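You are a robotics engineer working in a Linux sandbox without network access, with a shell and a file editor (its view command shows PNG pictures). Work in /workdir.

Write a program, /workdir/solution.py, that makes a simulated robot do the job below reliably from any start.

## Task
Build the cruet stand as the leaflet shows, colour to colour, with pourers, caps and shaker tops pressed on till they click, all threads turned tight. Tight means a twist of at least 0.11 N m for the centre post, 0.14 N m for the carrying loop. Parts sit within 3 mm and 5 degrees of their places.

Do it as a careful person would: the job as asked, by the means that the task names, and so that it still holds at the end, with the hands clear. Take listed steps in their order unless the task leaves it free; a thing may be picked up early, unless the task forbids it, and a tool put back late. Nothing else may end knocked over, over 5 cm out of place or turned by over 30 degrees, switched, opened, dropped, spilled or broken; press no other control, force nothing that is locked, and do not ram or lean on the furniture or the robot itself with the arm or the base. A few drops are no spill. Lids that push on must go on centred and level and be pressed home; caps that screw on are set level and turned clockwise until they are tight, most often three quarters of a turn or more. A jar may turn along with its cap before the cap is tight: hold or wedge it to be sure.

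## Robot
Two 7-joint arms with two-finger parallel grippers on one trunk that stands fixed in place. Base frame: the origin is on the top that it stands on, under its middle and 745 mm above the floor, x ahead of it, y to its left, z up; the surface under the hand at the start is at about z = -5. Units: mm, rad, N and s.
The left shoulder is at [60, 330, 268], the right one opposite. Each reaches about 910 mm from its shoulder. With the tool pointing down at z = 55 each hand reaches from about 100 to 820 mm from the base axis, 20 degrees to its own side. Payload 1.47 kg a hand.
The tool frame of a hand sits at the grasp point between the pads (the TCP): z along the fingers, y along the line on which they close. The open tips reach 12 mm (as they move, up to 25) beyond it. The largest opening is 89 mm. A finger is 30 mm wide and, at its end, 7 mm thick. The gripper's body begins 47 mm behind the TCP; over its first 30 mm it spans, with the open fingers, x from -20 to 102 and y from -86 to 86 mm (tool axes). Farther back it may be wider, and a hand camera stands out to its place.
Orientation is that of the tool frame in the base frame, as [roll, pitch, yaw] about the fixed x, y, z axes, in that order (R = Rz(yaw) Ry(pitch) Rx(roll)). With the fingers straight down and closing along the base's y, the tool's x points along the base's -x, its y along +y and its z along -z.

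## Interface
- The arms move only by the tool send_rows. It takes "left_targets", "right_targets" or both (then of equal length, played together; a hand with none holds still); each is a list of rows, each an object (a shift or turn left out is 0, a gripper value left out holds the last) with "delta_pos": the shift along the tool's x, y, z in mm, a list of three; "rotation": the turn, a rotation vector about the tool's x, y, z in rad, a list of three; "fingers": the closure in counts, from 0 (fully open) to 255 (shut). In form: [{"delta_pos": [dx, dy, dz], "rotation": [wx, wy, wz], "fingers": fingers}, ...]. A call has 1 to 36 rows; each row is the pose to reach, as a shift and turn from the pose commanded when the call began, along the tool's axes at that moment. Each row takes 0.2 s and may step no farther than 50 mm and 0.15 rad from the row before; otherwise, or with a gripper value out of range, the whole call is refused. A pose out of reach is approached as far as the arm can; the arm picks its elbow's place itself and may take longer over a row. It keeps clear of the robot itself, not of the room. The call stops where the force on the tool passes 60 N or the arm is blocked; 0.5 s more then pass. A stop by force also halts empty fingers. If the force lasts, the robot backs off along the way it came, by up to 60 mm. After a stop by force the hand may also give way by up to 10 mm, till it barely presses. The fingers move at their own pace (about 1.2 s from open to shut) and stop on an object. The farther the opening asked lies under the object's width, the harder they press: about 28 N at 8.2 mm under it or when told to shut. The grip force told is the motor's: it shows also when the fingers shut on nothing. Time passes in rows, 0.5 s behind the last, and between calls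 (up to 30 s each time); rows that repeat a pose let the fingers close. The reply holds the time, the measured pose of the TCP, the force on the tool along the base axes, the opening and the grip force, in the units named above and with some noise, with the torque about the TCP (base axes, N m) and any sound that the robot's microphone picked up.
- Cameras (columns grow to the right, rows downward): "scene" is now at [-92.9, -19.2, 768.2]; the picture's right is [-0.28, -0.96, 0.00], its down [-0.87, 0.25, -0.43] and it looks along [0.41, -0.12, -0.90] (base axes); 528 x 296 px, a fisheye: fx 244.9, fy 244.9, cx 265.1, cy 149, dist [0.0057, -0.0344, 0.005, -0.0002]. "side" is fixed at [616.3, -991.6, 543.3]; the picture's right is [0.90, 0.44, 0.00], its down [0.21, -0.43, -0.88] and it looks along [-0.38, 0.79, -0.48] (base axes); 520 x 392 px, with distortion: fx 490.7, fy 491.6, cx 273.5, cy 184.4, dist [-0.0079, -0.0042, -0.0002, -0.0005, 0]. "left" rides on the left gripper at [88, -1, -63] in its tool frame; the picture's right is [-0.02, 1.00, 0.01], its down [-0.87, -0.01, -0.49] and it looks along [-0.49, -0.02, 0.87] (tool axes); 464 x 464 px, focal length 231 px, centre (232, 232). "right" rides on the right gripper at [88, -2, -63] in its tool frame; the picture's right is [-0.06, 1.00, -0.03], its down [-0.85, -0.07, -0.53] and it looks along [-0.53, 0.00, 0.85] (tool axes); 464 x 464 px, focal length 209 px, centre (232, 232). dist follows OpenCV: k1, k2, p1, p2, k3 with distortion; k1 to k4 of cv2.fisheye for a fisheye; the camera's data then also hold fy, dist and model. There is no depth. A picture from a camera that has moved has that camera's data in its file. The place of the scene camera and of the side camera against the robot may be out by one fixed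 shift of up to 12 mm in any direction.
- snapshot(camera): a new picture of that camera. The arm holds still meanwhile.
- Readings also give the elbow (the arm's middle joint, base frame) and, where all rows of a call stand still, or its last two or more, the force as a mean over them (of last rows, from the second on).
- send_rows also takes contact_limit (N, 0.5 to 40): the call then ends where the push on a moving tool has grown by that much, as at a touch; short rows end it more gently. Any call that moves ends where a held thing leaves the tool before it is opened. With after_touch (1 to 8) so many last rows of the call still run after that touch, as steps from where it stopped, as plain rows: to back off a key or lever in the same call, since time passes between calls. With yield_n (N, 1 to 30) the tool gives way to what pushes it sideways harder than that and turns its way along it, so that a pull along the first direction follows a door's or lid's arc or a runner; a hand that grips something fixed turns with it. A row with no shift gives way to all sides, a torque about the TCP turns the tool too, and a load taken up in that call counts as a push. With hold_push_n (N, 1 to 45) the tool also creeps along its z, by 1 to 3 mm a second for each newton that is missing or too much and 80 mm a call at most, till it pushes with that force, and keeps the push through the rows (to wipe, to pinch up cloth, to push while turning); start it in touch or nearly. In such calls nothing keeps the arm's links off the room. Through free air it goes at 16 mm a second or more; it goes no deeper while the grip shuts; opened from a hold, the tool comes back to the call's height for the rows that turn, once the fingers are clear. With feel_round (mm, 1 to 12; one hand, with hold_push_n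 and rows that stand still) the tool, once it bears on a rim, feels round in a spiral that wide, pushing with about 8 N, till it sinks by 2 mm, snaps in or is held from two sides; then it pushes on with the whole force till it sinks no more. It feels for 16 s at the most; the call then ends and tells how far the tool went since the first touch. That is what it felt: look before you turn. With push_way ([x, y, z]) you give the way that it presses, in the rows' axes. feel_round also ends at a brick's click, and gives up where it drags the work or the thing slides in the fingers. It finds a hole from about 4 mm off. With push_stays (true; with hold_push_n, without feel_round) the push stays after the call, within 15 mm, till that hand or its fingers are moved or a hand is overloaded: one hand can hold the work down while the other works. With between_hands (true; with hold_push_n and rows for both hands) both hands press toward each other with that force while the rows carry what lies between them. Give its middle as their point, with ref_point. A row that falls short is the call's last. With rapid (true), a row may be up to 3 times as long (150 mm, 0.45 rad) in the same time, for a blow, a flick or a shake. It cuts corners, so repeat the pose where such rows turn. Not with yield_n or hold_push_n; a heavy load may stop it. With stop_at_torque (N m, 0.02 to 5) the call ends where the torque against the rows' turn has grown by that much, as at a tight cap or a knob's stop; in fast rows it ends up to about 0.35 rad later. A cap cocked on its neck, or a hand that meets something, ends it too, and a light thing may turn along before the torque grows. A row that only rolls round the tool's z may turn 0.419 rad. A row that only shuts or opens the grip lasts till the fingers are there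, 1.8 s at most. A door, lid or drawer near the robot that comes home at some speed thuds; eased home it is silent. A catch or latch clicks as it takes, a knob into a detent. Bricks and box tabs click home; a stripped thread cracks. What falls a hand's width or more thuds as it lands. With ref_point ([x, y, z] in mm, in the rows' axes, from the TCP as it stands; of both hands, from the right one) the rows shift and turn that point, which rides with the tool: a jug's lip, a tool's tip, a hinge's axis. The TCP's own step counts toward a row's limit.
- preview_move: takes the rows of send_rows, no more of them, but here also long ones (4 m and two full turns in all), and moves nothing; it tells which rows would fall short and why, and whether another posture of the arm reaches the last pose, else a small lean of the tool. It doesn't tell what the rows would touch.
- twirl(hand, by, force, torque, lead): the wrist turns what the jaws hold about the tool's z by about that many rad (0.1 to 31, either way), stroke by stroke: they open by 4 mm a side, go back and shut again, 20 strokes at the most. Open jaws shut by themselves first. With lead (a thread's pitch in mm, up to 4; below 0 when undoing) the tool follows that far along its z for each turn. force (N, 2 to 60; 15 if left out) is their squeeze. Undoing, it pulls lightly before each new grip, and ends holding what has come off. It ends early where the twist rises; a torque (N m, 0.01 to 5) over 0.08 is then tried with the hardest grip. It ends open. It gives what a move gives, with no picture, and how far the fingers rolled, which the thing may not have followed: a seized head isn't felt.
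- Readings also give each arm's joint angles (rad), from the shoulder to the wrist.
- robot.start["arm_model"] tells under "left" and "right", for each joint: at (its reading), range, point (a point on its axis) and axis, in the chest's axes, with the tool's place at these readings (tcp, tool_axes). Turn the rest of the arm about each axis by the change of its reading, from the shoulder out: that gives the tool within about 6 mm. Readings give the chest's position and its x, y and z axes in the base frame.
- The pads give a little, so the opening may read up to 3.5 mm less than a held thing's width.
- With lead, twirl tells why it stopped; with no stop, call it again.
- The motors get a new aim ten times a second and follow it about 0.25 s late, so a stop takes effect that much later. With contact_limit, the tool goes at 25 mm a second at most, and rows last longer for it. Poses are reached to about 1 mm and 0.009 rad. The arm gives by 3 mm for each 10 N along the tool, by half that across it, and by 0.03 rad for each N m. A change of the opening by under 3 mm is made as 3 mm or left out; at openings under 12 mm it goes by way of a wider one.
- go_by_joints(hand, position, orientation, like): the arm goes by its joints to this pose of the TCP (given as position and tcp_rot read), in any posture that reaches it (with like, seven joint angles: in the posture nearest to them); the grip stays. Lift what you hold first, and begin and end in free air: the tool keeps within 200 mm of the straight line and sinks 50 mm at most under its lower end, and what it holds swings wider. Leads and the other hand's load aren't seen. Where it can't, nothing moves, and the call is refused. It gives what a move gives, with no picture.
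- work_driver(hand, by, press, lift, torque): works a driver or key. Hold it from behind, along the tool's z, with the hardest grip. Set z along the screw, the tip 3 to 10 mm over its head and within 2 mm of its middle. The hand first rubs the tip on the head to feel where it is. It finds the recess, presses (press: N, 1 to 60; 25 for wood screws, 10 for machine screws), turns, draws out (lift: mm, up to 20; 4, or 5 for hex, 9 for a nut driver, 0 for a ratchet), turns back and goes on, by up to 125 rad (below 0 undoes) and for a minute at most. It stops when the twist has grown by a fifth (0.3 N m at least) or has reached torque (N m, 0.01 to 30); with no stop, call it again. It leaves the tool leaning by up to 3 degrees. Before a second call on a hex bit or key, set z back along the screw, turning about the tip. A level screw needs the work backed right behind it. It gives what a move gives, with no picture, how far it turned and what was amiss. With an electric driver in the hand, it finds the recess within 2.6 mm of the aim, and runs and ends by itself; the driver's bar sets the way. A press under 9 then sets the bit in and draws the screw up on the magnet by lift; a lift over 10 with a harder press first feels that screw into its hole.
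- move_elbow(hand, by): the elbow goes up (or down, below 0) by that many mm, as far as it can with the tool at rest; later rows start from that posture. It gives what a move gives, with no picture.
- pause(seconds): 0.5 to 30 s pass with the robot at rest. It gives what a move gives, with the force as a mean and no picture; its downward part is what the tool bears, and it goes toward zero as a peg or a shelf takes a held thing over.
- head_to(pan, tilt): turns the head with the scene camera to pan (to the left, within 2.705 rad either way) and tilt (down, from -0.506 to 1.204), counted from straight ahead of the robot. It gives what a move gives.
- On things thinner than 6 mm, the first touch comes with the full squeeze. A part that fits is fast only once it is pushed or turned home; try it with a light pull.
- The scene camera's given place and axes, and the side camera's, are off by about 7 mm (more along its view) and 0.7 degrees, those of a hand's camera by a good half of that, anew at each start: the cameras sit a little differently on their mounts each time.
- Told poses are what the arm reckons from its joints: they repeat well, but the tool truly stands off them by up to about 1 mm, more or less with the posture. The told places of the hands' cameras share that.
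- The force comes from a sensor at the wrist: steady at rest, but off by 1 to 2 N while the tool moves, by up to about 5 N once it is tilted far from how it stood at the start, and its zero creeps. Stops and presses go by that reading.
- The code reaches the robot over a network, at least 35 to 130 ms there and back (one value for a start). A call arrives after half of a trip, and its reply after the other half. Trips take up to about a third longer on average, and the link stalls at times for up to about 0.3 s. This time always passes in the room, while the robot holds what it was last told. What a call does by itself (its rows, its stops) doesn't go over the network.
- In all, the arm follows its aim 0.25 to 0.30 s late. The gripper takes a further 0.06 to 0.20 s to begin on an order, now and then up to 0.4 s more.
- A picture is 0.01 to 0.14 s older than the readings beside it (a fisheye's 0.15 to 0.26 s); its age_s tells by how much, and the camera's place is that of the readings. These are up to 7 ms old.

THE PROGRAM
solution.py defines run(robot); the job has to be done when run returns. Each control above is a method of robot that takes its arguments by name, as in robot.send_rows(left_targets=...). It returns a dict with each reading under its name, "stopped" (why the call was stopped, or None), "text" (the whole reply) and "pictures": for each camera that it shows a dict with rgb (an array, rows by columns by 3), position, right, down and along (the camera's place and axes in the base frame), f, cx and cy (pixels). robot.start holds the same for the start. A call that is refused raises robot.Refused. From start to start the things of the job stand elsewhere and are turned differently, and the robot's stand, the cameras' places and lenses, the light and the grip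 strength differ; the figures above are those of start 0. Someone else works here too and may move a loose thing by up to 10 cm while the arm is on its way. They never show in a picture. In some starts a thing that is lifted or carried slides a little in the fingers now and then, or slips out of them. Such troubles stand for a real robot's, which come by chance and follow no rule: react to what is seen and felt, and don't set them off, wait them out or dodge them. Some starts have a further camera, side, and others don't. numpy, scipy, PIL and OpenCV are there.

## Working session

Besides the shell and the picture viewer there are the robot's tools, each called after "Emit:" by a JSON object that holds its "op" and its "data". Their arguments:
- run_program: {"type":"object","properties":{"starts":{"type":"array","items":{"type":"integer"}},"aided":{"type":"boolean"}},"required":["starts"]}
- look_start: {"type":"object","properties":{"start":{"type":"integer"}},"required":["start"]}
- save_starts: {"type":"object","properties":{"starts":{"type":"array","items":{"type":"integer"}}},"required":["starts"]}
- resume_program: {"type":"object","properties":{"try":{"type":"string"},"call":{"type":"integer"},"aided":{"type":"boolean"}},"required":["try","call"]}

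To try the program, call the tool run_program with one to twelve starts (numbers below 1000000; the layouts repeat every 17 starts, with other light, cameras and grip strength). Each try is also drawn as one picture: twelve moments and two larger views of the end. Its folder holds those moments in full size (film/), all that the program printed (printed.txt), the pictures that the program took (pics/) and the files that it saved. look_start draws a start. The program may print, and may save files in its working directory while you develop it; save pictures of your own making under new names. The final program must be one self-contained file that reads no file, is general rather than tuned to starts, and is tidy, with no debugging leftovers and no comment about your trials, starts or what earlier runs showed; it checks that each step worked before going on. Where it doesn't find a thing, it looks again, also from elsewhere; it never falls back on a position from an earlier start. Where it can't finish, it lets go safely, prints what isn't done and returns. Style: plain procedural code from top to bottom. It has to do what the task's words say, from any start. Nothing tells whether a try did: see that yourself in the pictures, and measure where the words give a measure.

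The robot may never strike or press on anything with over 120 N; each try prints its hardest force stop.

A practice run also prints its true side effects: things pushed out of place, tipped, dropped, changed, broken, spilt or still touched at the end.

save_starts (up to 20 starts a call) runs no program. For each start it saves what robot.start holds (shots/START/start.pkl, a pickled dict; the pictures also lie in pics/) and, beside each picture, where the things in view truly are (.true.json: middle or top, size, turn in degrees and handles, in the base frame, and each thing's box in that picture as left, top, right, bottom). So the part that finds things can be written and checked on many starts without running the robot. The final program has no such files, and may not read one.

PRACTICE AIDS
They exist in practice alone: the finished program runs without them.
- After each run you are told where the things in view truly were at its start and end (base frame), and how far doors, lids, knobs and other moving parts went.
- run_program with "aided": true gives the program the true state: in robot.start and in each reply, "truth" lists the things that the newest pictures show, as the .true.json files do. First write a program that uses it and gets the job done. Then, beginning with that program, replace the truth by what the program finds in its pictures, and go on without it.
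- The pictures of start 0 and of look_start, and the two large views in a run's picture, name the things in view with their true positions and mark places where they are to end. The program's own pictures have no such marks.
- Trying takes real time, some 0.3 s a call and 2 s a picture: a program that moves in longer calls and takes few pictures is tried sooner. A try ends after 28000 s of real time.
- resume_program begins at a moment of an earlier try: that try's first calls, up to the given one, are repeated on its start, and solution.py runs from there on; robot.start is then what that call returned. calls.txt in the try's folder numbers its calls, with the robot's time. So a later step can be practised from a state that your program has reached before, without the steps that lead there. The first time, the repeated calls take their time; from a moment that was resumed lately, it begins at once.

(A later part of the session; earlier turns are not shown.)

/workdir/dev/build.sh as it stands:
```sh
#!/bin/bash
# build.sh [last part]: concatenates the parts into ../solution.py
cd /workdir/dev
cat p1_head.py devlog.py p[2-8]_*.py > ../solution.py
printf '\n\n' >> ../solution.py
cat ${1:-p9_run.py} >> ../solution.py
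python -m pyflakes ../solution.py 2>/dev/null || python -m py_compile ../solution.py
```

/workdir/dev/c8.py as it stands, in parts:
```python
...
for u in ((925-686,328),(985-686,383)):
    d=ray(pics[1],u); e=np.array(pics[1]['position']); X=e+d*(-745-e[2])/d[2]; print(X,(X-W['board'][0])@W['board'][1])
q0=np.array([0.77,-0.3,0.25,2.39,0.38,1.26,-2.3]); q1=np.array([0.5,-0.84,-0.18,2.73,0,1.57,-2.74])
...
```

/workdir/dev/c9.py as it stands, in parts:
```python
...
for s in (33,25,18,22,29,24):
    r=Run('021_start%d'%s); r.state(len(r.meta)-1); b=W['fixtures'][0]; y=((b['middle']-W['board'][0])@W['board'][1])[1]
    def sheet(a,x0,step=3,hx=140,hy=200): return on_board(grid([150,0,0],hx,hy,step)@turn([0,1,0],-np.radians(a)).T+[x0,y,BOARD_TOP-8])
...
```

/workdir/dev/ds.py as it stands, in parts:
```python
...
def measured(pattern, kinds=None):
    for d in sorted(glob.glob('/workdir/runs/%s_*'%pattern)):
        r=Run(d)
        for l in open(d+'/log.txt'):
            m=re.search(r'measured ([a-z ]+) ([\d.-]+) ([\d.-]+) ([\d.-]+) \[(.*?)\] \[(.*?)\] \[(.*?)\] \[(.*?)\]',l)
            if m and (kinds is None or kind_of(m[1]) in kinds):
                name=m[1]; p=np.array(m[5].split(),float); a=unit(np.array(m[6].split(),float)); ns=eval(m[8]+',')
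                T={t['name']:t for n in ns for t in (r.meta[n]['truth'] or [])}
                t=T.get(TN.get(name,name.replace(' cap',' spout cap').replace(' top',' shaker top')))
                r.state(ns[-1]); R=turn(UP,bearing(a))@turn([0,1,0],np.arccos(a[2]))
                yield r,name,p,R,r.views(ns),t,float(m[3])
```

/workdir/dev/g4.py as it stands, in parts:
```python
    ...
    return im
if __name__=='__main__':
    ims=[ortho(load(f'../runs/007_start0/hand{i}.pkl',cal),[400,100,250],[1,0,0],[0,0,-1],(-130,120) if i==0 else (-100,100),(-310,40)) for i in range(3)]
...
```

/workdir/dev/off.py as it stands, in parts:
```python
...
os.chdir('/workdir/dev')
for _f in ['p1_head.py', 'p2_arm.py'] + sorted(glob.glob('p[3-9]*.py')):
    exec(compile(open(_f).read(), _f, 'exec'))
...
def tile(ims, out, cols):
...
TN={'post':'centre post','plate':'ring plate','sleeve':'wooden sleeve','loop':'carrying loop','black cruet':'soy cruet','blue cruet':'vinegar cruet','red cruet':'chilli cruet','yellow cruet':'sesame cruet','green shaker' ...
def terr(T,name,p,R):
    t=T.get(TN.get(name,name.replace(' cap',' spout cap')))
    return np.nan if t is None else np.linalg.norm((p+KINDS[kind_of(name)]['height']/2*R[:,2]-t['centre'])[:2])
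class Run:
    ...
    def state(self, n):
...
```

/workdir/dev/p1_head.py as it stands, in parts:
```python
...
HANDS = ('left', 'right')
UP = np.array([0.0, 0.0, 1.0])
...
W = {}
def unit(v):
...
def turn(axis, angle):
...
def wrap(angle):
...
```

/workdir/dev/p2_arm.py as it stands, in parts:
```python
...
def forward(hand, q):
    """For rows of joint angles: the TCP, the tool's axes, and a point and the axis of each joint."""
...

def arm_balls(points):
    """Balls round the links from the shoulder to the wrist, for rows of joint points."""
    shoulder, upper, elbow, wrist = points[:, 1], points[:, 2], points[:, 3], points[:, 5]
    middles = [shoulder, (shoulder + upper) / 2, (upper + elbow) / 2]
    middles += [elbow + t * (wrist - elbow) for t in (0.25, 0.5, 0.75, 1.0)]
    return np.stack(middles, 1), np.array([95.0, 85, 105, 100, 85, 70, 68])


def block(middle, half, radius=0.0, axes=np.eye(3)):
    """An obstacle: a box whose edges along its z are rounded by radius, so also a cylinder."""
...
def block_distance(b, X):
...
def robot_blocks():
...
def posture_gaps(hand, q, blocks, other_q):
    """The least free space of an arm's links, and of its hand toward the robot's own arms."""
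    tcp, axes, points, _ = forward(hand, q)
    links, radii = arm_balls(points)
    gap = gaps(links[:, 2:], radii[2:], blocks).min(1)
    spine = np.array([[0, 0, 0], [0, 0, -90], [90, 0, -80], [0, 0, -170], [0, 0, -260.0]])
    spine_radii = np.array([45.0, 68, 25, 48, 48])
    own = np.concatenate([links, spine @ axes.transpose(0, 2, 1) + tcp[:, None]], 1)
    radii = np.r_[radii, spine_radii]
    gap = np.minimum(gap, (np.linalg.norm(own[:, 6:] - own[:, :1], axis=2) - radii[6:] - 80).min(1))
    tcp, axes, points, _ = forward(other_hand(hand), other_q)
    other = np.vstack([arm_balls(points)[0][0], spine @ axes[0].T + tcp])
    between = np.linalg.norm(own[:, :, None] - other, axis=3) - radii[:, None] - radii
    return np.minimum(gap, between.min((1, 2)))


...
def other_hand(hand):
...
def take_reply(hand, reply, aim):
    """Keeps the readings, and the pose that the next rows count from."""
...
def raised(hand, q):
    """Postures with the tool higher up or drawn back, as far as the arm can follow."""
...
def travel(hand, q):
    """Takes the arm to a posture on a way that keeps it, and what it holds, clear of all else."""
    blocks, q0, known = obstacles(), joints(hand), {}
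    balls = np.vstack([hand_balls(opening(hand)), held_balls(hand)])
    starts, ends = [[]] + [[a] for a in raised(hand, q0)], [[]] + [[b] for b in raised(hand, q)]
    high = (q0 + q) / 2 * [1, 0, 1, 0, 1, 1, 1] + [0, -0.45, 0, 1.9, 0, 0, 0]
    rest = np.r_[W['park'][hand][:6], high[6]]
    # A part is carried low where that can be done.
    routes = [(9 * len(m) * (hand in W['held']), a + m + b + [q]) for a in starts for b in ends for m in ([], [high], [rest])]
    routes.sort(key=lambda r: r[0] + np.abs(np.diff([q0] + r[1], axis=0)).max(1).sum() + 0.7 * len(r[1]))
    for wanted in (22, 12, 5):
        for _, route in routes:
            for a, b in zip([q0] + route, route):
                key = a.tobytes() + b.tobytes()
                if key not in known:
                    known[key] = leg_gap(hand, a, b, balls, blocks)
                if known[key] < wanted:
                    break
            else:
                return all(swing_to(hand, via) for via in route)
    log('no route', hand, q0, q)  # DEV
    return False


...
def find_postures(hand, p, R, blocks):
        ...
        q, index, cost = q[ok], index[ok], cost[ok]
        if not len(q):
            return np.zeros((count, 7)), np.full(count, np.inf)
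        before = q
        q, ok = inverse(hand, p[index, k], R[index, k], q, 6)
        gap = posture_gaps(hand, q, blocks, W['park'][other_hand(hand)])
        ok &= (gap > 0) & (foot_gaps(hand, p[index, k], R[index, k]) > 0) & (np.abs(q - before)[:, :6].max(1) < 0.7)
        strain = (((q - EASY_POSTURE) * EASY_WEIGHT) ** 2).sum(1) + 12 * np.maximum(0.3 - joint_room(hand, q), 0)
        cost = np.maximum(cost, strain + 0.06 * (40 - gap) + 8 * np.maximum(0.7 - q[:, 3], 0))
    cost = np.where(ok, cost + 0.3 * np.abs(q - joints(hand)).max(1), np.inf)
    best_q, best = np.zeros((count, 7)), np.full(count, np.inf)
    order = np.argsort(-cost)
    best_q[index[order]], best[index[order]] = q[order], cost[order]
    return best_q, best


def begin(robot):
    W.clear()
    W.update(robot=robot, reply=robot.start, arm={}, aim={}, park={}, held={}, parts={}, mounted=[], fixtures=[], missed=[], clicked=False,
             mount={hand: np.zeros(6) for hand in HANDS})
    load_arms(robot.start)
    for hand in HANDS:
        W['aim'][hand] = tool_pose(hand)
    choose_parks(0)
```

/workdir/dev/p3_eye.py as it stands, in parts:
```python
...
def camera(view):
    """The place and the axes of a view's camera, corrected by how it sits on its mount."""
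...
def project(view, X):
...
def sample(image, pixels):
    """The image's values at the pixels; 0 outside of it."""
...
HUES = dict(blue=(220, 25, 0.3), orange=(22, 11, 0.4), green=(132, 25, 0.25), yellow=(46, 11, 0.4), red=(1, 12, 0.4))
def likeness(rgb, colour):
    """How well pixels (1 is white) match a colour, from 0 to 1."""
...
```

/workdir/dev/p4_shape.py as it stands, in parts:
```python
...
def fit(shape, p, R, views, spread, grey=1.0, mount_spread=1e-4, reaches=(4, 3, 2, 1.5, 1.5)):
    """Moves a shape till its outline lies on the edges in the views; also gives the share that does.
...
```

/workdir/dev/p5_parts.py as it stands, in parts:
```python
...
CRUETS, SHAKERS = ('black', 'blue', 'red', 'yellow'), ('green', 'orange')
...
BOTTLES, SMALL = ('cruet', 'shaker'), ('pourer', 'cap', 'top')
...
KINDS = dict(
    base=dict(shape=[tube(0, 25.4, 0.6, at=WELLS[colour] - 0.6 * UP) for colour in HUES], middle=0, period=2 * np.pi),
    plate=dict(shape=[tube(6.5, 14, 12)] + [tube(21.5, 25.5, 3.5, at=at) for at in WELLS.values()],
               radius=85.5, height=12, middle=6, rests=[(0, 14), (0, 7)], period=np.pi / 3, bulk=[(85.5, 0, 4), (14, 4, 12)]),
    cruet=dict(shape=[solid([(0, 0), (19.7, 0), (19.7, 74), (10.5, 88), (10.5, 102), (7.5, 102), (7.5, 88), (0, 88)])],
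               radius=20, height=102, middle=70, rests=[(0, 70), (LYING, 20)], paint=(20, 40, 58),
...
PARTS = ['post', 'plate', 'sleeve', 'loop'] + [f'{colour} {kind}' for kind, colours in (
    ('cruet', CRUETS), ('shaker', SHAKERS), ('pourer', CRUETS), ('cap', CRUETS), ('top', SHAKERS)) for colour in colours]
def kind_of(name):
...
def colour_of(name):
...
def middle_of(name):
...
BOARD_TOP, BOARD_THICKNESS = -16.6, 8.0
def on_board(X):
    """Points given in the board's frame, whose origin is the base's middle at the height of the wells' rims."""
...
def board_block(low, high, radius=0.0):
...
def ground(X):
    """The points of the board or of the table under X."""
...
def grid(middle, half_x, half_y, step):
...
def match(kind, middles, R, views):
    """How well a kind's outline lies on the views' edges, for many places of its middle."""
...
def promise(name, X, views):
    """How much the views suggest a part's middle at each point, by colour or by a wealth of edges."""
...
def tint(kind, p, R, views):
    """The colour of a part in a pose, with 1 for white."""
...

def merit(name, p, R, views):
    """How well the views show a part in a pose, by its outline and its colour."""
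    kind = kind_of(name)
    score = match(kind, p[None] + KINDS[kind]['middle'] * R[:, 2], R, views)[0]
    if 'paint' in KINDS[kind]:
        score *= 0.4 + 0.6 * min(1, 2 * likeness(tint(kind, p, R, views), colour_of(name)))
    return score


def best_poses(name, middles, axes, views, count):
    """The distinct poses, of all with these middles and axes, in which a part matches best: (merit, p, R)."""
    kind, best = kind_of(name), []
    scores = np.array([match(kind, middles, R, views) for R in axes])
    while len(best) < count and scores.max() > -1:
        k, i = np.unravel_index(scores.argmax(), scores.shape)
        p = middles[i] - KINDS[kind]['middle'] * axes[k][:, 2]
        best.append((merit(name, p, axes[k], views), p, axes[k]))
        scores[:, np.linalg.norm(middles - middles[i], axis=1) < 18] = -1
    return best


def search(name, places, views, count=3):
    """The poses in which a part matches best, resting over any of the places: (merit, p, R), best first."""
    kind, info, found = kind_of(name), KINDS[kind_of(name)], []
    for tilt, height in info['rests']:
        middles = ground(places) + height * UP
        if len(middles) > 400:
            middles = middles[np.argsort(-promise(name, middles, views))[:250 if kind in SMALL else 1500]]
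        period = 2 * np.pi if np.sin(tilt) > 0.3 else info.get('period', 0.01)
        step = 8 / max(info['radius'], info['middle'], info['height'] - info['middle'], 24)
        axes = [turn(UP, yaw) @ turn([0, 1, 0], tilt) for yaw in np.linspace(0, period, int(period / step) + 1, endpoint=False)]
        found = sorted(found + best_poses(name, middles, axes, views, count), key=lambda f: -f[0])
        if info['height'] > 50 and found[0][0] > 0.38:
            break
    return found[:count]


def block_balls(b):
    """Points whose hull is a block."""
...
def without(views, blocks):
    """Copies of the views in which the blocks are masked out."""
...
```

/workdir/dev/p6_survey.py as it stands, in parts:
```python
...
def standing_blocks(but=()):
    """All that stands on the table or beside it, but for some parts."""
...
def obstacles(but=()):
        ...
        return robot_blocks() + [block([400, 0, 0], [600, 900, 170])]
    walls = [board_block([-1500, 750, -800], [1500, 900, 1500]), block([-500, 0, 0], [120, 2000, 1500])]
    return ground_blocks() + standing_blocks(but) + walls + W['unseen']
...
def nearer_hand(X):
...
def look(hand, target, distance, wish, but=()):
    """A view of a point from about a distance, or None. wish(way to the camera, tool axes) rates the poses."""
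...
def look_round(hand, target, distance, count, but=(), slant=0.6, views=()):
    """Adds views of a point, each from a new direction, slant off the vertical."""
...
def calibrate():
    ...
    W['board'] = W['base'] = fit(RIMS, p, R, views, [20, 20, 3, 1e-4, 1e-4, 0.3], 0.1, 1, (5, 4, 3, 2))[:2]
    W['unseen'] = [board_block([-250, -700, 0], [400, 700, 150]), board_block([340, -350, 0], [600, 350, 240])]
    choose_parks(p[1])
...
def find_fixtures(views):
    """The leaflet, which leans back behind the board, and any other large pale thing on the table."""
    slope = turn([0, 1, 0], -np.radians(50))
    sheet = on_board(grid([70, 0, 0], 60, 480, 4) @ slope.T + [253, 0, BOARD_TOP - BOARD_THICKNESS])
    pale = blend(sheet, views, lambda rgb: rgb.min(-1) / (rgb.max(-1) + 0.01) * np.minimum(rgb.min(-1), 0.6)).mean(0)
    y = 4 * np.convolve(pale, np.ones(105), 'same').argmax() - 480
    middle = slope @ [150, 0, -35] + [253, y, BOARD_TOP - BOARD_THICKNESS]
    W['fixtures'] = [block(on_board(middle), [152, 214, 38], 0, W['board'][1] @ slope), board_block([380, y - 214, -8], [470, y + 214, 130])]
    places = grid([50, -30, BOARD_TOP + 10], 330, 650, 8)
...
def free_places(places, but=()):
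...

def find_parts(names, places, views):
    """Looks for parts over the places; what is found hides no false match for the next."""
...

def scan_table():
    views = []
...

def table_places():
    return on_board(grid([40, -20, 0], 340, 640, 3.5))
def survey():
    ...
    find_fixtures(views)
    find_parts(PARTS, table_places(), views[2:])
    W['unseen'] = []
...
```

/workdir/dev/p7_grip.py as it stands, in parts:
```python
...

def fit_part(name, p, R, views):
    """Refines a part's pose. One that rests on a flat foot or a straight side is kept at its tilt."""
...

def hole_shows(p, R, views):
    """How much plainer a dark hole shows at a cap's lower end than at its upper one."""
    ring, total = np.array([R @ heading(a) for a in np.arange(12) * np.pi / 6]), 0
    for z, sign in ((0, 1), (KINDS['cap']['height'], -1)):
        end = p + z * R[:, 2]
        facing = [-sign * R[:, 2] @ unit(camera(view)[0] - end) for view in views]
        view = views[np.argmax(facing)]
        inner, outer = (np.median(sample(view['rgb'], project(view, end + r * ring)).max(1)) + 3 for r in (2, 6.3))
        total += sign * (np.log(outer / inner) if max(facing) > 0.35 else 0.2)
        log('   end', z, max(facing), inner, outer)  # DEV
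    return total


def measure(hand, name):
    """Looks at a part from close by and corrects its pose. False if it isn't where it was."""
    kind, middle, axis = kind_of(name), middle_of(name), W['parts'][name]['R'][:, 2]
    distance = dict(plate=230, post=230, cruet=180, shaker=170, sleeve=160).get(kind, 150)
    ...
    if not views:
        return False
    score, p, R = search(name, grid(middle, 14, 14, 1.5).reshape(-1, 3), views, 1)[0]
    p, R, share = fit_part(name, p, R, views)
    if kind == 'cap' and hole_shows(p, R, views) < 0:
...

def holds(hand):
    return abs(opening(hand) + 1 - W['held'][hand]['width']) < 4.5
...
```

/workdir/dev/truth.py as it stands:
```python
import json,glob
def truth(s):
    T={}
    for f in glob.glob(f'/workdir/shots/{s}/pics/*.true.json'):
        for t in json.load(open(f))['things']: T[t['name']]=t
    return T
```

```bash
cd /workdir/dev && python - <<'EOF'
import re
s=open('p7_grip.py').read()
a=s.index('def hole_shows'); b=s.index('def measure(')
s=s[:a]+'''def hole_shows(p, R, views):
    """Over 0 if a cap's hole is at its lower end: an open end is shaded unevenly, a closed one evenly."""
    disc, shifts = (grid([0, 0, 0], half, half, step).reshape(-1, 3) for half, step in ((5.5, 0.5), (1.5, 1.5)))
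    disc, total = disc[np.linalg.norm(disc, axis=1) < 5.5], 0
    for view in views:
        for end, sign in ((p, 1), (p + KINDS['cap']['height'] * R[:, 2], -1)):
            facing = -sign * R[:, 2] @ unit(camera(view)[0] - end)
            if facing > 0.25:
                grey = sample(cv2.GaussianBlur(view['rgb'].mean(2), (0, 0), 1), project(view, (disc[:, None] + shifts) @ R.T + end))
                uneven = (grey - (disc + UP) @ np.linalg.lstsq(disc + UP, grey, rcond=None)[0]).std(0) / (grey.mean(0) + 10)
                total += sign * facing ** 2 * np.log(uneven.min() / 0.04 + 0.01)
                log('   end', sign, facing, 100 * uneven.min())  # DEV
    return total


'''+s[b:]
open('p7_grip.py','w').write(s)

s=open('p6_survey.py').read()
s=s.replace("slope = turn([0, 1, 0], -np.radians(50))","slope, foot = turn([0, 1, 0], -np.radians(60)), np.array([243, 0, BOARD_TOP - BOARD_THICKNESS])")
s=s.replace("@ slope.T + [253, 0, BOARD_TOP - BOARD_THICKNESS])","@ slope.T + foot)")
s=s.replace("middle = slope @ [150, 0, -35] + [253, y, BOARD_TOP - BOARD_THICKNESS]","middle = slope @ [150, y, -35] + foot")
s=s.replace("board_block([380, y - 214, -8], [470, y + 214, 130])","board_block([350, y - 214, -8], [470, y + 214, 150])")
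s=s.replace("board_block([340, -350, 0], [600, 350, 240])","board_block([325, -350, 0], [600, 350, 265])")
s=s.replace("board_block([-1500, 750, -800]","board_block([-1500, 745, -800]")
open('p6_survey.py','w').write(s)

s=open('p2_arm.py').read()
s=s.replace('''def arm_balls(points):
    """Balls round the links from the shoulder to the wrist, for rows of joint points."""''','''def arm_balls(points, axes):
    """Balls round the links from the shoulder to the wrist, for rows of joint points and axes."""''')
s=s.replace("(shoulder + upper) / 2, (upper + elbow) / 2]","(shoulder + upper) / 2, (upper + elbow) / 2, elbow + 95 * axes[:, 3]]")
s=s.replace("np.array([95.0, 85, 105, 100, 85, 70, 68])","np.array([95.0, 85, 105, 55, 100, 85, 70, 68])")
s=s.replace('''    tcp, axes, points, _ = forward(hand, q)
    links, radii = arm_balls(points)''','''    tcp, axes, *pivots = forward(hand, q)
    links, radii = arm_balls(*pivots)''')
s=s.replace("own[:, 6:] - own[:, :1], axis=2) - radii[6:]","own[:, 7:] - own[:, :1], axis=2) - radii[7:]")
s=s.replace('''    tcp, axes, points, _ = forward(other_hand(hand), other_q)
    other = np.vstack([arm_balls(points)[0][0]''','''    tcp, axes, *pivots = forward(other_hand(hand), other_q)
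    other = np.vstack([arm_balls(*pivots)[0][0]''')
open('p2_arm.py','w').write(s)
EOF
cat > c3.py <<'EOF'
from ds import *
import collections
def log(*a): pass
import off; off.log=log
E=collections.defaultdict(list); H=[]
for r,name,p,R,views,t,mer in measured('021',['cap','pourer','cruet','shaker','top']):
    k=kind_of(name); sc=match(k,p[None]+KINDS[k]['middle']*R[:,2],R,views)[0]
    if k=='cap': H.append(round(float(hole_shows(p,R,views)),1))
    E[name].append((r.s,sc,tint(k,p,R,views)))
print(list(enumerate(H)))
pickle.dump(dict(E),open('/tmp/tints.pkl','wb'))
for name in sorted(E,key=lambda n:n.split()[::-1]):
    e=[x for x in E[name] if x[1]>0.3]; hsv=cv2.cvtColor(np.float32([[x[2] for x in e]]),cv2.COLOR_RGB2HSV)[0]
    print(name,len(e),'score %.2f-%.2f'%(min(x[1] for x in e),max(x[1] for x in e)),'h',hsv[:,0].min().round(),hsv[:,0].max().round(),'s %.2f-%.2f v %.2f-%.2f'%(hsv[:,1].min(),hsv[:,1].max(),hsv[:,2].min(),hsv[:,2].max()),'like %.2f'%min(float(likeness(x[2],colour_of(name))) for x in e),'rejected',[(x[0],round(float(x[1]),2)) for x in E[name] if x[1]<=0.3])
EOF
python c3.py
```

```text
[(0, 1.5), (1, 0.9), (2, 0.6), (3, 0.7), (4, 1.3), (5, 1.1), (6, 1.8), (7, 0.8), (8, 0.9), (9, -1.1), (10, 0.5), (11, 0.4), (12, 0.7), (13, 1.0), (14, -0.9), (15, -0.8), (16, 1.5), (17, -1.2), (18, 1.7), (19, 0.8), (20, -0.5), (21, 0.4), (22, 0.9), (23, 1.1), (24, 0.7), (25, 0.1), (26, 0.4), (27, 1.0), (28, 0.7), (29, 0.9), (30, 0.5), (31, 0.7), (32, 1.0), (33, -0.5), (34, 2.7), (35, 0.9), (36, 0.5), (37, 0.7), (38, -1.0), (39, 1.2), (40, 0.8), (41, 0.9), (42, 0.5)]
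black cap 10 score 0.40-0.81 h 40.0 306.0 s 0.04-0.32 v 0.12-0.30 like 1.00 rejected []
blue cap 10 score 0.65-0.76 h 213.0 223.0 s 0.57-0.77 v 0.54-0.99 like 0.96 rejected []
red cap 10 score 0.49-0.77 h 1.0 359.0 s 0.65-0.82 v 0.65-0.96 like 0.70 rejected [(27, 0.2)]
yellow cap 10 score 0.62-0.75 h 39.0 47.0 s 0.73-0.89 v 0.76-1.26 like 0.81 rejected [(25, 0.14), (25, 0.1)]
black cruet 13 score 0.49-0.58 h 25.0 169.0 s 0.12-0.62 v 0.17-0.44 like 0.00 rejected [(29, 0.24)]
blue cruet 10 score 0.50-0.56 h 217.0 226.0 s 0.51-0.71 v 0.75-0.91 like 0.97 rejected []
red cruet 10 score 0.47-0.57 h 2.0 16.0 s 0.66-0.91 v 0.80-0.85 like 0.45 rejected []
yellow cruet 10 score 0.48-0.62 h 42.0 48.0 s 0.74-0.97 v 0.81-1.09 like 0.94 rejected []
black pourer 8 score 0.54-0.68 h 35.0 257.0 s 0.02-0.25 v 0.15-0.26 like 1.00 rejected [(25, 0.08), (25, 0.12), (25, 0.08), (25, 0.15), (25, 0.2), (25, 0.2), (25, 0.1), (25, 0.18), (33, 0.12), (33, 0.09), (33, 0.16), (33, 0.12), (33, 0.11), (33, 0.13)]
blue pourer 10 score 0.47-0.59 h 211.0 220.0 s 0.63-0.77 v 0.53-0.94 like 0.94 rejected []
red pourer 10 score 0.48-0.59 h 1.0 359.0 s 0.62-0.80 v 0.59-0.94 like 0.76 rejected [(22, 0.06)]
yellow pourer 10 score 0.49-0.60 h 41.0 50.0 s 0.76-0.92 v 0.52-1.10 like 0.91 rejected []
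green shaker 11 score 0.48-0.64 h 102.0 134.0 s 0.26-0.46 v 0.60-0.84 like 0.02 rejected []
orange shaker 10 score 0.50-0.62 h 17.0 31.0 s 0.61-0.93 v 0.96-1.08 like 0.72 rejected []
green top 10 score 0.67-0.80 h 131.0 145.0 s 0.36-0.65 v 0.70-0.93 like 0.50 rejected []
orange top 10 score 0.70-0.78 h 18.0 28.0 s 0.65-0.90 v 0.97-1.31 like 0.85 rejected []
```

```bash
cd /workdir/dev && python - <<'EOF'
s=open('p5_parts.py').read()
old=s[s.index('def merit('):s.index('def best_poses')]
new='''def label_colour(kind, rgb):
    """The colour, of those that a kind of bottle has, that is nearest to a label's."""
    hue, saturation, value = cv2.cvtColor(np.float32([[rgb]]), cv2.COLOR_RGB2HSV)[0, 0]
    if kind == 'cruet' and value < 0.58:
        return 'black'
    colours = SHAKERS if kind == 'shaker' else CRUETS[1:]
    return min(colours, key=lambda colour: abs(wrap(np.radians(hue - HUES[colour][0])))) if saturation > 0.15 else None


def outline_merit(kind, p, R, views):
    return match(kind, p[None] + KINDS[kind]['middle'] * R[:, 2], R, views)[0]


def merit(name, p, R, views):
    """How well the views show a part in a pose, by its outline and its colour."""
    kind, share = kind_of(name), 1.0
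    if 'paint' in KINDS[kind]:
        rgb = tint(kind, p, R, views)
        share = 0.4 + 0.6 * min(1, 2 * likeness(rgb, colour_of(name)))
        if kind in BOTTLES and label_colour(kind, rgb) == colour_of(name):
            share = max(share, 0.88)
    return share * outline_merit(kind, p, R, views)


'''
open('p5_parts.py','w').write(s.replace(old,new))
EOF
cat > s3.py <<'EOF'
from off import *
import off,re
# replays the survey's search offline and compares with the later measured / true places
def survey_views(r):
    L=open(r.d+'/log.txt').read(); n=int(re.findall(r'snap (\d+)',L[:L.index('leaflet')])[-1])
    r.state(n+1); W['parts']={}; W['fixtures']=[]; return r.views(range(1,n+1))
def known(r):
    K={}
    for m in re.finditer(r'measured ([a-z ]+) ([\d.-]+) ([\d.-]+) ([\d.-]+) \[(.*?)\] \[(.*?)\]',open(r.d+'/log.txt').read()):
        if float(m[3])>0.3 and m[1] not in K: K[m[1]]=np.array(m[5].split(),float)+KINDS[kind_of(m[1])]['height']/2*np.array(m[6].split(),float)
    T=truth(r.s%17) if os.path.exists('/workdir/shots/%d'%(r.s%17)) else {}
    T.update({t['name']:t for m in r.meta[1:20] for t in (m.get('truth') or [])})
    for name in PARTS:
        t=T.get(TN.get(name,name.replace(' cap',' spout cap')))
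        if t: K[name]=np.array(t['centre'])
    return K
if __name__=='__main__':
    for d in sys.argv[1:]:
        r=Run(d); views=survey_views(r); out=[]; off.log=lambda *a: out.append(a); t=time.time()
        find_fixtures(views); find_parts(PARTS,table_places(),views[2:]); K=known(r); s=''
        for a in out:
            if a[0]=='found':
                name=a[1]; e=np.linalg.norm((a[3]+KINDS[kind_of(name)]['height']/2*a[4]-K[name])[:2]) if name in K else -1
                if e>8 or a[2]<0.3 or a[2]<1.3*max(a[5]+[0]): s+=' | %s %.2f (%.2f) e%.0f'%(name,a[2],max(a[5]+[0]),e)
        print(r.s,'%.0fs'%(time.time()-t),[a[1] for a in out if a[0]=='leaflet'],s,flush=True)
EOF
(python s3.py 021_start25 021_start33 021_start18 021_start19 021_start21 & python s3.py 021_start22 021_start24 021_start27 021_start28 021_start29; wait)
```

```text
25 42s [np.int64(0)]  | plate 0.47 (0.42) e1 | black cap 0.45 (0.44) e2 | yellow cap 0.51 (0.44) e83 | black pourer 0.35 (0.25) e666 | blue pourer 0.26 (0.18) e3 | loop 0.49 (0.38) e3
22 43s [np.int64(0)]  | plate 0.64 (0.60) e3 | orange shaker 0.50 (0.41) e2 | black cap 0.55 (0.46) e2 | loop 0.52 (0.41) e2
24 29s [np.int64(0)]  | green shaker 0.44 (0.39) e2 | red cap 0.51 (0.45) e2 | yellow cap 0.57 (0.45) e1 | black pourer 0.36 (0.34) e2 | blue pourer 0.29 (0.21) e3
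33 42s [np.int64(24)]  | plate 0.55 (0.43) e2 | black pourer 0.21 (0.20) e758 | yellow pourer 0.20 (0.19) e492 | sleeve 0.29 (0.25) e169
18 33s [np.int64(-52)]  | plate 0.55 (0.43) e3 | black pourer 0.28 (0.20) e3 | loop 0.53 (0.43) e3
27 49s [np.int64(8)]  | green shaker 0.56 (0.51) e2 | yellow cruet 0.30 (0.22) e15 | blue pourer 0.28 (0.23) e1
19 26s [np.int64(0)]  | loop 0.48 (0.39) e1
28 29s [np.int64(12)]  | black cap 0.64 (0.62) e1 | blue cap 0.58 (0.53) e1 | black pourer 0.39 (0.30) e1 | blue pourer 0.25 (0.19) e3 | loop 0.45 (0.37) e4
21 29s [np.int64(0)]  | plate 0.65 (0.55) e1 | orange shaker 0.53 (0.51) e2 | black cap 0.64 (0.51) e2 | blue cap 0.54 (0.46) e1 | black pourer 0.35 (0.30) e2 | red pourer 0.26 (0.20) e2
29 30s [np.int64(0)]  | orange shaker 0.46 (0.45) e2 | blue cruet 0.25 (0.24) e10
```

```bash
cd /workdir/dev && grep -h "pale\|leaflet\|calibrated\|found sleeve\|found yellow pourer\|measured sleeve\|measured yellow pourer" ../runs/021_start33/log.txt ../runs/021_start25/log.txt | cut -c1-220; cat > s4.py <<'EOF'
from s3 import *
# top-down mosaic of the survey views with the blocks
ims=[]
for d in sys.argv[1:]:
    r=Run(d); views=survey_views(r); find_fixtures(views); K=known(r)
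    X=ground(on_board(grid([40,-20,0],420,720,1.5))); tot=0; wt=1e-6
    for v in without(views,W['fixtures'][:2]+robot_blocks()):
        px=project(v,X); w=sample(v['clear'],px)*(300/np.linalg.norm(X-camera(v)[0],axis=2))**10; tot=tot+w[...,None]*sample(v['rgb'],px); wt=wt+w
    im=u8(255*(tot/wt[...,None]/255)**0.7)
    d=np.min([block_distance(b,X+10*UP) for b in standing_blocks()],0); im[abs(d-4)<0.8]=(0,255,255)
    for n,p in K.items():
        i,j=np.unravel_index(np.linalg.norm((X-p)[...,:2],axis=2).argmin(),X.shape[:2]); cv2.circle(im,(int(j),int(i)),14,(0,255,0),1)
    ims.append(np.ascontiguousarray(im[::-1,::-1]))
tile(ims,'/tmp/m.png',1)
EOF
python s4.py 021_start33 021_start25
```

```text
[43.6 37] calibrated [ 277.84 -172.55   24.29] -5.73 0.64 [-0.73  0.86 -6.84  0.75  0.92 -0.94] [-3.    2.22 -4.98  0.56  0.23 -0.1 ]
[65.3 55] calibrated [ 277.85 -172.61   24.06] [-1.27  0.71 -6.48  0.78  1.19 -0.48] [-2.92  2.03 -4.99  0.53  0.3  -0.59]
[65.3 56] pale [ -86.  -622.    -6.6] [  26.  -558.    -6.6]
[65.3 56] leaflet 24
[65.3 145] found yellow pourer 0.45 [106.55  89.36  11.76] [ 0.79 -0.61  0.  ] [np.float64(0.19), np.float64(0.16)]
[65.3 171] found sleeve 0.75 [ 311.67 -375.53    7.46] [0. 0. 1.] [np.float64(0.24), np.float64(0.23)]
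[106.1 201] calibrated [ 277.84 -172.61   24.19] [-0.86  0.86 -6.65  0.86  0.96 -0.55] [-2.62  2.49 -5.04  0.76  0.14 -0.61]
[170.7 251] measured sleeve 0.83 0.84 0.62 [ 310.51 -375.79    7.73] [-0. -0.  1.] [-1.21 -0.27  0.27] [43, 44]
[437.8 456] measured yellow pourer 0.46 0.53 0.39 [107.95  90.76  11.67] [ 0.71 -0.7  -0.07] [ 0.28  0.16 -1.1 ] [116, 117]
[38.5 36] calibrated [ 269.94 -183.13   24.86] 1.88 0.67 [-4.56 -3.31 -4.64  0.81  0.2  -0.46] [-0.44  1.95  7.39 -0.18 -0.47 -0.45]
[60.6 62] calibrated [ 269.92 -183.13   24.71] [-4.48 -3.7  -4.51  0.62  0.29 -1.48] [-0.45  1.69  7.4  -0.35 -0.39 -1.01]
[60.6 62] pale [ -94.  -614.    -6.6] [  58.  -542.    -6.6]
[60.6 62] leaflet 0
[60.6 163] found yellow pourer 0.55 [185.03  70.42   8.11] [0. 0. 1.] [np.float64(0.14), np.float64(0.13)]
[60.6 180] found sleeve 0.66 [442.65 -77.7    8.11] [0. 0. 1.] [np.float64(0.31), np.float64(0.3)]
[106.6 210] calibrated [ 269.83 -183.19   24.58] [-5.31 -4.89 -4.5  -0.17  0.85 -1.44] [-0.94  1.17  7.62 -0.58 -0.07 -1.07]
[384.0 447] measured sleeve 0.8 0.79 0.53 [442.6  -79.25   8.31] [-0. -0.  1.] [-0.07 -1.65  0.2 ] [105, 106]
[404.0 461] measured yellow pourer 0.61 0.6 0.43 [184.65  69.45   8.34] [ 0.04 -0.04  1.  ] [ 0.17 -1.6   0.21] [112, 113]
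pale [ -86.  -622.    -6.6] [  26.  -558.    -6.6]
leaflet 24
pale [ -94.  -622.    -6.6] [  58.  -542.    -6.6]
leaflet 0
```

View /tmp/m.png

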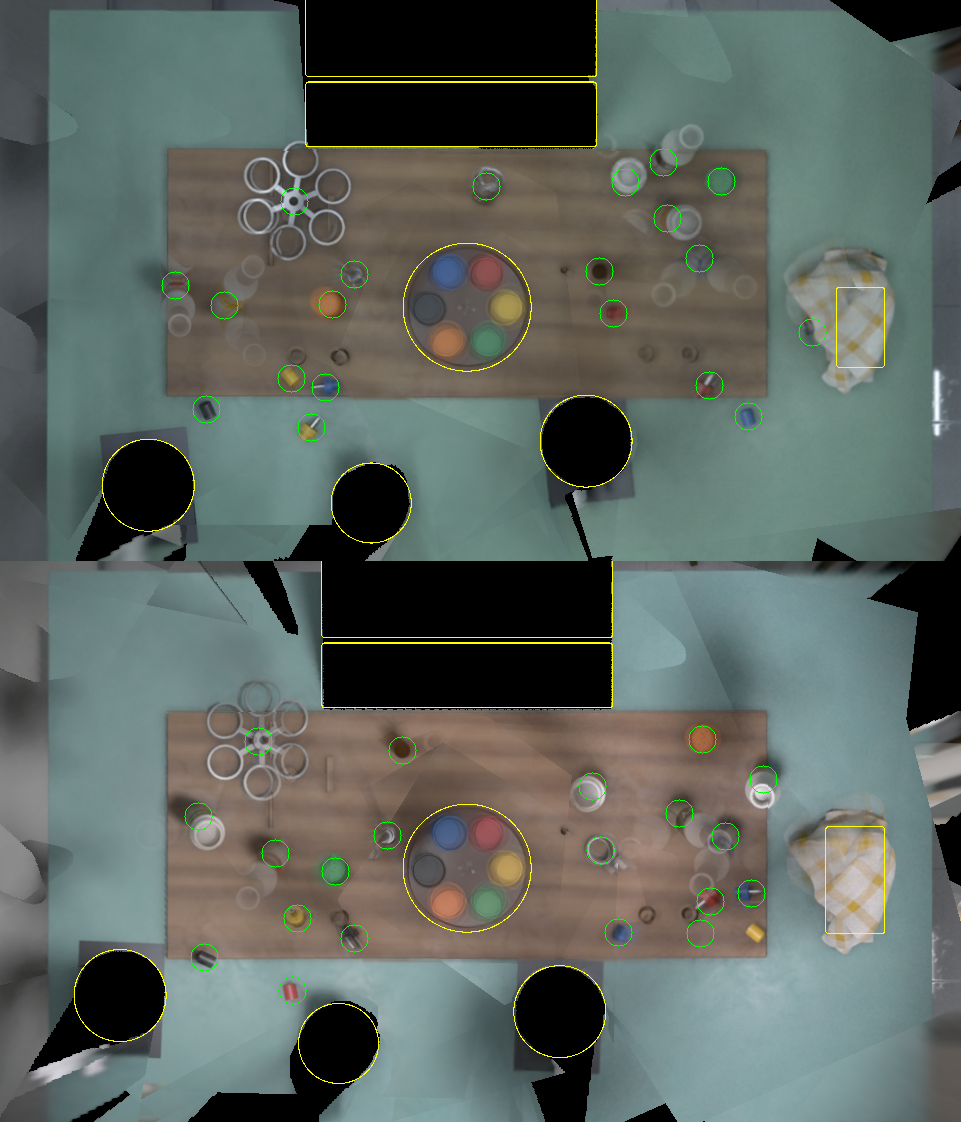

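```bash
cd /workdir/dev && cat > s5.py <<'EOF'
from s3 import *
ims=[]
for d in ('021_start33','021_start25'):
    r=Run(d); r.state(30); ts=[t for m in r.meta[1:] for t in (m.get('truth') or []) if t['name']=='black pourer']; print(ts[0],ts[-1]['centre']); c=np.array(ts[0]['centre'])
    ds=[]
    for n in range(1,len(r.meta)):
        pic=r.meta[n]['picture']; w=c-np.array(pic['position'])
        if unit(w)@np.array(pic['along'])>0.8: ds.append((np.linalg.norm(w),n))
    for dd,n in sorted(ds)[:6]:
        v=r.view(n); px=project(v,c); s=dd/60; M=np.array([[s,0,100-px[0]*s],[0,s,100-px[1]*s]]); im=cv2.warpAffine(u8(255*(v['rgb']/255)**0.7),M,(200,200),flags=cv2.INTER_CUBIC); im=np.ascontiguousarray(im[::-1,::-1]); cv2.putText(im,'%d %d'%(n,dd),(0,10),0,0.4,(0,255,255),1); ims.append(im)
tile(ims,'/tmp/m.png',6)
for s in range(17):
    T=truth(s); print(s,[(n.split()[0],int(t['centre'][0]),int(t['centre'][1]),t['tilt']) for n,t in T.items() if 'pourer' in n and (abs(t.get('tilt',0)-88)>4 or abs(t['centre'][1])>600)] if all('tilt' in t for n,t in T.items() if 'pourer' in n) else [(n,t.get('tilt')) for n,t in T.items() if 'pourer' in n])
EOF
python s5.py
```

```text
{'name': 'black pourer', 'centre': [188.0, -684.0, 10.0], 'size': [25.0, 25.0, 39.0], 'yaw': 121.0, 'tilt': 90, 'foot_top_z': [-4.0, 25.0]} [188.0, -684.0, 10.0]
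{'name': 'black pourer', 'centre': [159.0, -18.0, 20.0], 'size': [25.0, 25.0, 39.0], 'yaw': 43.0, 'tilt': 90, 'foot_top_z': [8.0, 33.0]} [159.0, -18.0, 20.0]
0 []
1 []
2 []
3 []
4 []
5 []
6 []
7 []
8 [('blue', 248, -610, 90)]
9 []
10 [('red', 242, -605, 90)]
11 []
12 []
13 []
14 [('blue', 149, -25, 101)]
15 []
16 []
```

View /tmp/m.png

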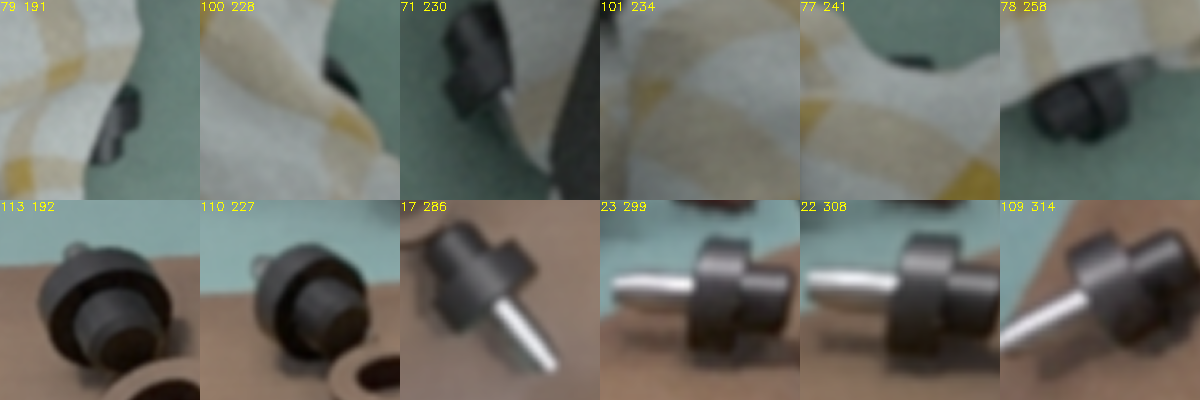

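```bash
cd /workdir/dev && python - <<'EOF'
s=open('p5_parts.py').read()
old=s[s.index('def search('):s.index('def block_balls')]
new='''def likely_middles(name, middles, views):
    """Those of many points that are worth matching: for a small part the ones round the peaks of its promise."""
    worth, keep = promise(name, middles, views), []
    order = np.argsort(-worth)
    if kind_of(name) not in SMALL:
        return middles[order[:1500]]
    middles = left = middles[order[:4000]]
    while len(left) and len(keep) < 16:
        keep.append(middles[np.linalg.norm(middles - left[0], axis=1) < 9])
        left = left[np.linalg.norm(left - left[0], axis=1) > 15]
    return np.vstack(keep)


def search(name, places, views, count=3):
    """The poses in which a part matches best, resting over any of the places: (merit, p, R), best first."""
    kind, info, found = kind_of(name), KINDS[kind_of(name)], []
    for tilt, height in info['rests']:
        middles = ground(places) + height * UP
        middles = likely_middles(name, middles, views) if len(middles) > 400 else middles
        period = 2 * np.pi if np.sin(tilt) > 0.3 else info.get('period', 0.01)
        step = 8 / max(info['radius'], info['middle'], info['height'] - info['middle'], 24)
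        axes = [turn(UP, yaw) @ turn([0, 1, 0], tilt) for yaw in np.linspace(0, period, int(period / step) + 1, endpoint=False)]
        for _, p, R in best_poses(name, middles, axes, views, count):
            near = grid(p + info['middle'] * R[:, 2], 2.4, 2.4, 1.2).reshape(-1, 3)
            found += best_poses(name, near, [turn(UP, k * step / 3) @ R for k in (0, 1, -1)[:len(axes)]], views, 1)
        found.sort(key=lambda f: -f[0])
        if info['height'] > 50 and found[0][0] > 0.4:
            break
    return found[:count]


'''
open('p5_parts.py','w').write(s.replace(old,new).replace("worth, keep = promise","worth, near = promise").replace("len(keep) < 16","len(near) < 16").replace("keep.append(middles","near.append(middles").replace("np.vstack(keep)","np.vstack(near)"))
s=open('p6_survey.py').read()
old=s[s.index('def find_parts('):s.index('def scan_table')]
new='''def find_parts(places, views):
    """Looks for the parts over the places. The plain ones are taken first; what is found is no false match for the next."""
    for least in (0.38, 0.1):
        for kind in ('plate', 'shaker', 'cruet', 'top', 'cap', 'pourer', 'loop', 'post', 'sleeve'):
            for name in (name for name in PARTS if kind_of(name) == kind and name not in W['parts']):
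                found = search(name, free_places(places), without(views, standing_blocks()), 6 if kind in BOTTLES else 4)
                score, p, R = found[0]
                log('found', name, score, p, R[:, 2], [round(float(f[0]), 2) for f in found[1:]])  # DEV
                if score > least:
                    W['parts'][name] = dict(p=p, R=R)


'''
s=s.replace(old,new).replace("find_parts(PARTS, table_places()","find_parts(table_places()")
open('p6_survey.py','w').write(s)
s=open('s3.py').read()
s=s.replace("find_parts(PARTS,","find_parts(").replace("for a in out:\n            if a[0]=='found':","for a in {a[1]:a for a in out if a[0]=='found'}.values():\n            if 1:")
open('s3.py','w').write(s)
EOF
(python s3.py 021_start25 021_start33 021_start18 021_start19 021_start21 & python s3.py 021_start22 021_start24 021_start27 021_start28 021_start29; wait)
```

```text
22 39s [np.int64(0)]  | plate 0.69 (0.62) e2 | orange shaker 0.56 (0.45) e1 | loop 0.54 (0.43) e3
25 39s [np.int64(0)]  | plate 0.52 (0.44) e1 | black cap 0.43 (0.41) e8 | yellow cap 0.59 (0.44) e84 | loop 0.51 (0.41) e3
24 29s [np.int64(0)]  | green shaker 0.49 (0.39) e1 | red cap 0.61 (0.51) e1 | loop 0.56 (0.44) e3
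33 32s [np.int64(24)]  | black pourer 0.22 (0.19) e127
18 29s [np.int64(-52)]  | yellow pourer 0.39 (0.31) e0 | loop 0.54 (0.43) e2
27 51s [np.int64(8)]  | green shaker 0.63 (0.52) e1 | yellow cruet 0.35 (0.25) e12
19 31s [np.int64(0)]  | loop 0.52 (0.41) e1
28 27s [np.int64(12)]  | black cap 0.66 (0.63) e1 | blue cap 0.62 (0.56) e1 | loop 0.51 (0.40) e2
21 29s [np.int64(0)]  | plate 0.66 (0.57) e1 | orange shaker 0.62 (0.55) e1 | blue cap 0.56 (0.48) e2
29 33s [np.int64(0)]  | orange shaker 0.56 (0.46) e1 | black cruet 0.50 (0.43) e2
```

```bash
cd /workdir/dev && python - <<'EOF'
s=open('p5_parts.py').read()
s=s.replace('''def search(name, places, views, count=3):
    """The poses in which a part matches best, resting over any of the places: (merit, p, R), best first."""
    kind, info, found = kind_of(name), KINDS[kind_of(name)], []
    for tilt, height in info['rests']:
        middles = ground(places) + height * UP
''','''def search(name, places, views, count=3, lift=0):
    """The poses in which a part matches best, resting lift over the ground at any of the places: (merit, p, R), best first."""
    kind, info, found = kind_of(name), KINDS[kind_of(name)], []
    for tilt, height in info['rests']:
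        middles = ground(places) + (height + lift) * UP
''')
open('p5_parts.py','w').write(s)

s=open('p6_survey.py').read()
old=s[s.index('def scan_table'):s.index('def table_places')]
new='''def scan_table(lean=np.zeros(3)):
    """Views of the whole table, from above or from the side that lean gives."""
    views = []
    for x, y in ((150, -220), (170, -450), (-110, -470), (-150, -200), (-150, 200), (-110, 450), (150, 450), (150, 220)):
        target = on_board([x, y, BOARD_TOP])
        for hand in (nearer_hand(target), other_hand(nearer_hand(target))):
            view = look(hand, target, 290, lambda way, R: 20 * (1 - way @ unit(UP + lean)))
            if view:
                views.append(view)
                break
    return views


'''
s=s.replace(old,new)
open('p6_survey.py','w').write(s)

s=open('p7_grip.py').read()
old=s[s.index('def fit_part'):s.index('def hole_shows')]
new='''def fit_part(name, p, R, views, loose=False):
    """Refines a part's pose: (merit, p, R). Unless loose, one that rests on a flat foot or a straight side keeps its tilt."""
    kind = kind_of(name)
    tilt = 0.2 if loose or kind in ('plate', 'pourer', 'loop') else 0.002
    grey = 0.3 if kind in SMALL and colour_of(name) != 'black' else 1.0
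    p, R, _ = fit(KINDS[kind]['shape'], p, R, views, [8, 8, 0.6 + 20 * tilt, tilt, tilt, 0.3], grey)
    return merit(name, p, R, views), p, R


def locate(name, middle, views):
    """A part's pose near a point: (merit, p, R). If it doesn't plainly rest on the ground, it may on an edge or on another thing."""
    places = grid(middle, 14, 14, 1.5).reshape(-1, 3)
    best = fit_part(name, *search(name, places, views, 1)[0][1:], views)
    if best[0] < 0.48:
        _, p, R = max((search(name, places, views, 1, lift)[0] for lift in (-8, -4, 0, 4, 8, 14)), key=lambda f: f[0])
        other = fit_part(name, p, R, views, True)
        best = other if other[0] > best[0] + 0.06 else best
    return best


'''
s=s.replace(old,new)
old=s[s.index("    score, p, R = search(name, grid(middle, 14, 14, 1.5)"):s.index('def holds')]
new='''    score, p, R = locate(name, middle, views)
    if kind == 'cap' and hole_shows(p, R, views) < 0:
        score, p, R = fit_part(name, p + KINDS[kind]['height'] * R[:, 2], R * [1, -1, -1], views)
    log('measured', name, 0.0, score, 0.0, p, R[:, 2], p + KINDS[kind]['middle'] * R[:, 2] - middle, [v['n'] for v in views])  # DEV
    if score < 0.33:
        return False
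    W['parts'][name] = dict(p=p, R=R)
    return True


def find_again(name):
    """Looks for a part that isn't where it was: first round that place, then all over the table from several sides."""
    last, tried = ground(middle_of(name) if name in W['parts'] else W['base'][0]), []
    for lean in (None, [0, 0, 0], [0.2, 0.6, 0], [0.2, -0.6, 0]):
        W['parts'].pop(name, None)
        W['unseen'] = [block(last, [0, 0, KINDS[kind_of(name)]['height']], 900)]
        views = scan_table(np.array(lean)) if lean else look_round(nearer_hand(last), last, 240, 3, slant=0.4)
        W['unseen'] = []
        places = free_places(table_places() if lean else grid(last, 150, 150, 3))
        for score, p, R in search(name, places, without(views, standing_blocks()), 6)[:3] if views else ():
            log('again', name, lean, score, p)  # DEV
            W['parts'][name] = dict(p=p, R=R)
            if score > 0.22 + 0.15 * any(np.linalg.norm(middle_of(name) - place) < 15 for place in tried):
                tried.append(middle_of(name))
                if measure(nearer_hand(p), name):
                    return True
    W['parts'].pop(name, None)
    return False


'''
s=s.replace(old,new)
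open('p7_grip.py','w').write(s)

s=open('p2_arm.py').read()
s=s.replace('''    starts, ends = [[]] + [[a] for a in raised(hand, q0)], [[]] + [[b] for b in raised(hand, q)]
''','''    starts = [[]] + [[a] for a in raised(hand, q0)] + [W['trail'][hand][:count] for count in (1, 2, 3, 5)]
    ends = [[]] + [[b] for b in raised(hand, q)]
''')
s=s.replace('''        return False
    return not take_reply(hand, reply, (tcp[-1], axes[-1]))['stopped']''','''        return False
    W['trail'][hand] = [way[0]] + W['trail'][hand][:4]
    return not take_reply(hand, reply, (tcp[-1], axes[-1]))['stopped']''')
s=s.replace("mount={hand: np.zeros(6) for hand in HANDS})","mount={hand: np.zeros(6) for hand in HANDS}, trail={hand: [] for hand in HANDS})")
s=s.replace("+ 8 * np.maximum(0.7 - q[:, 3], 0))","+ 8 * np.maximum(0.7 - q[:, 3], 0) + 20 * np.maximum(q[:, 3] - 2.85, 0))")
open('p2_arm.py','w').write(s)
EOF
./build.sh
```

```text
(no output)
```

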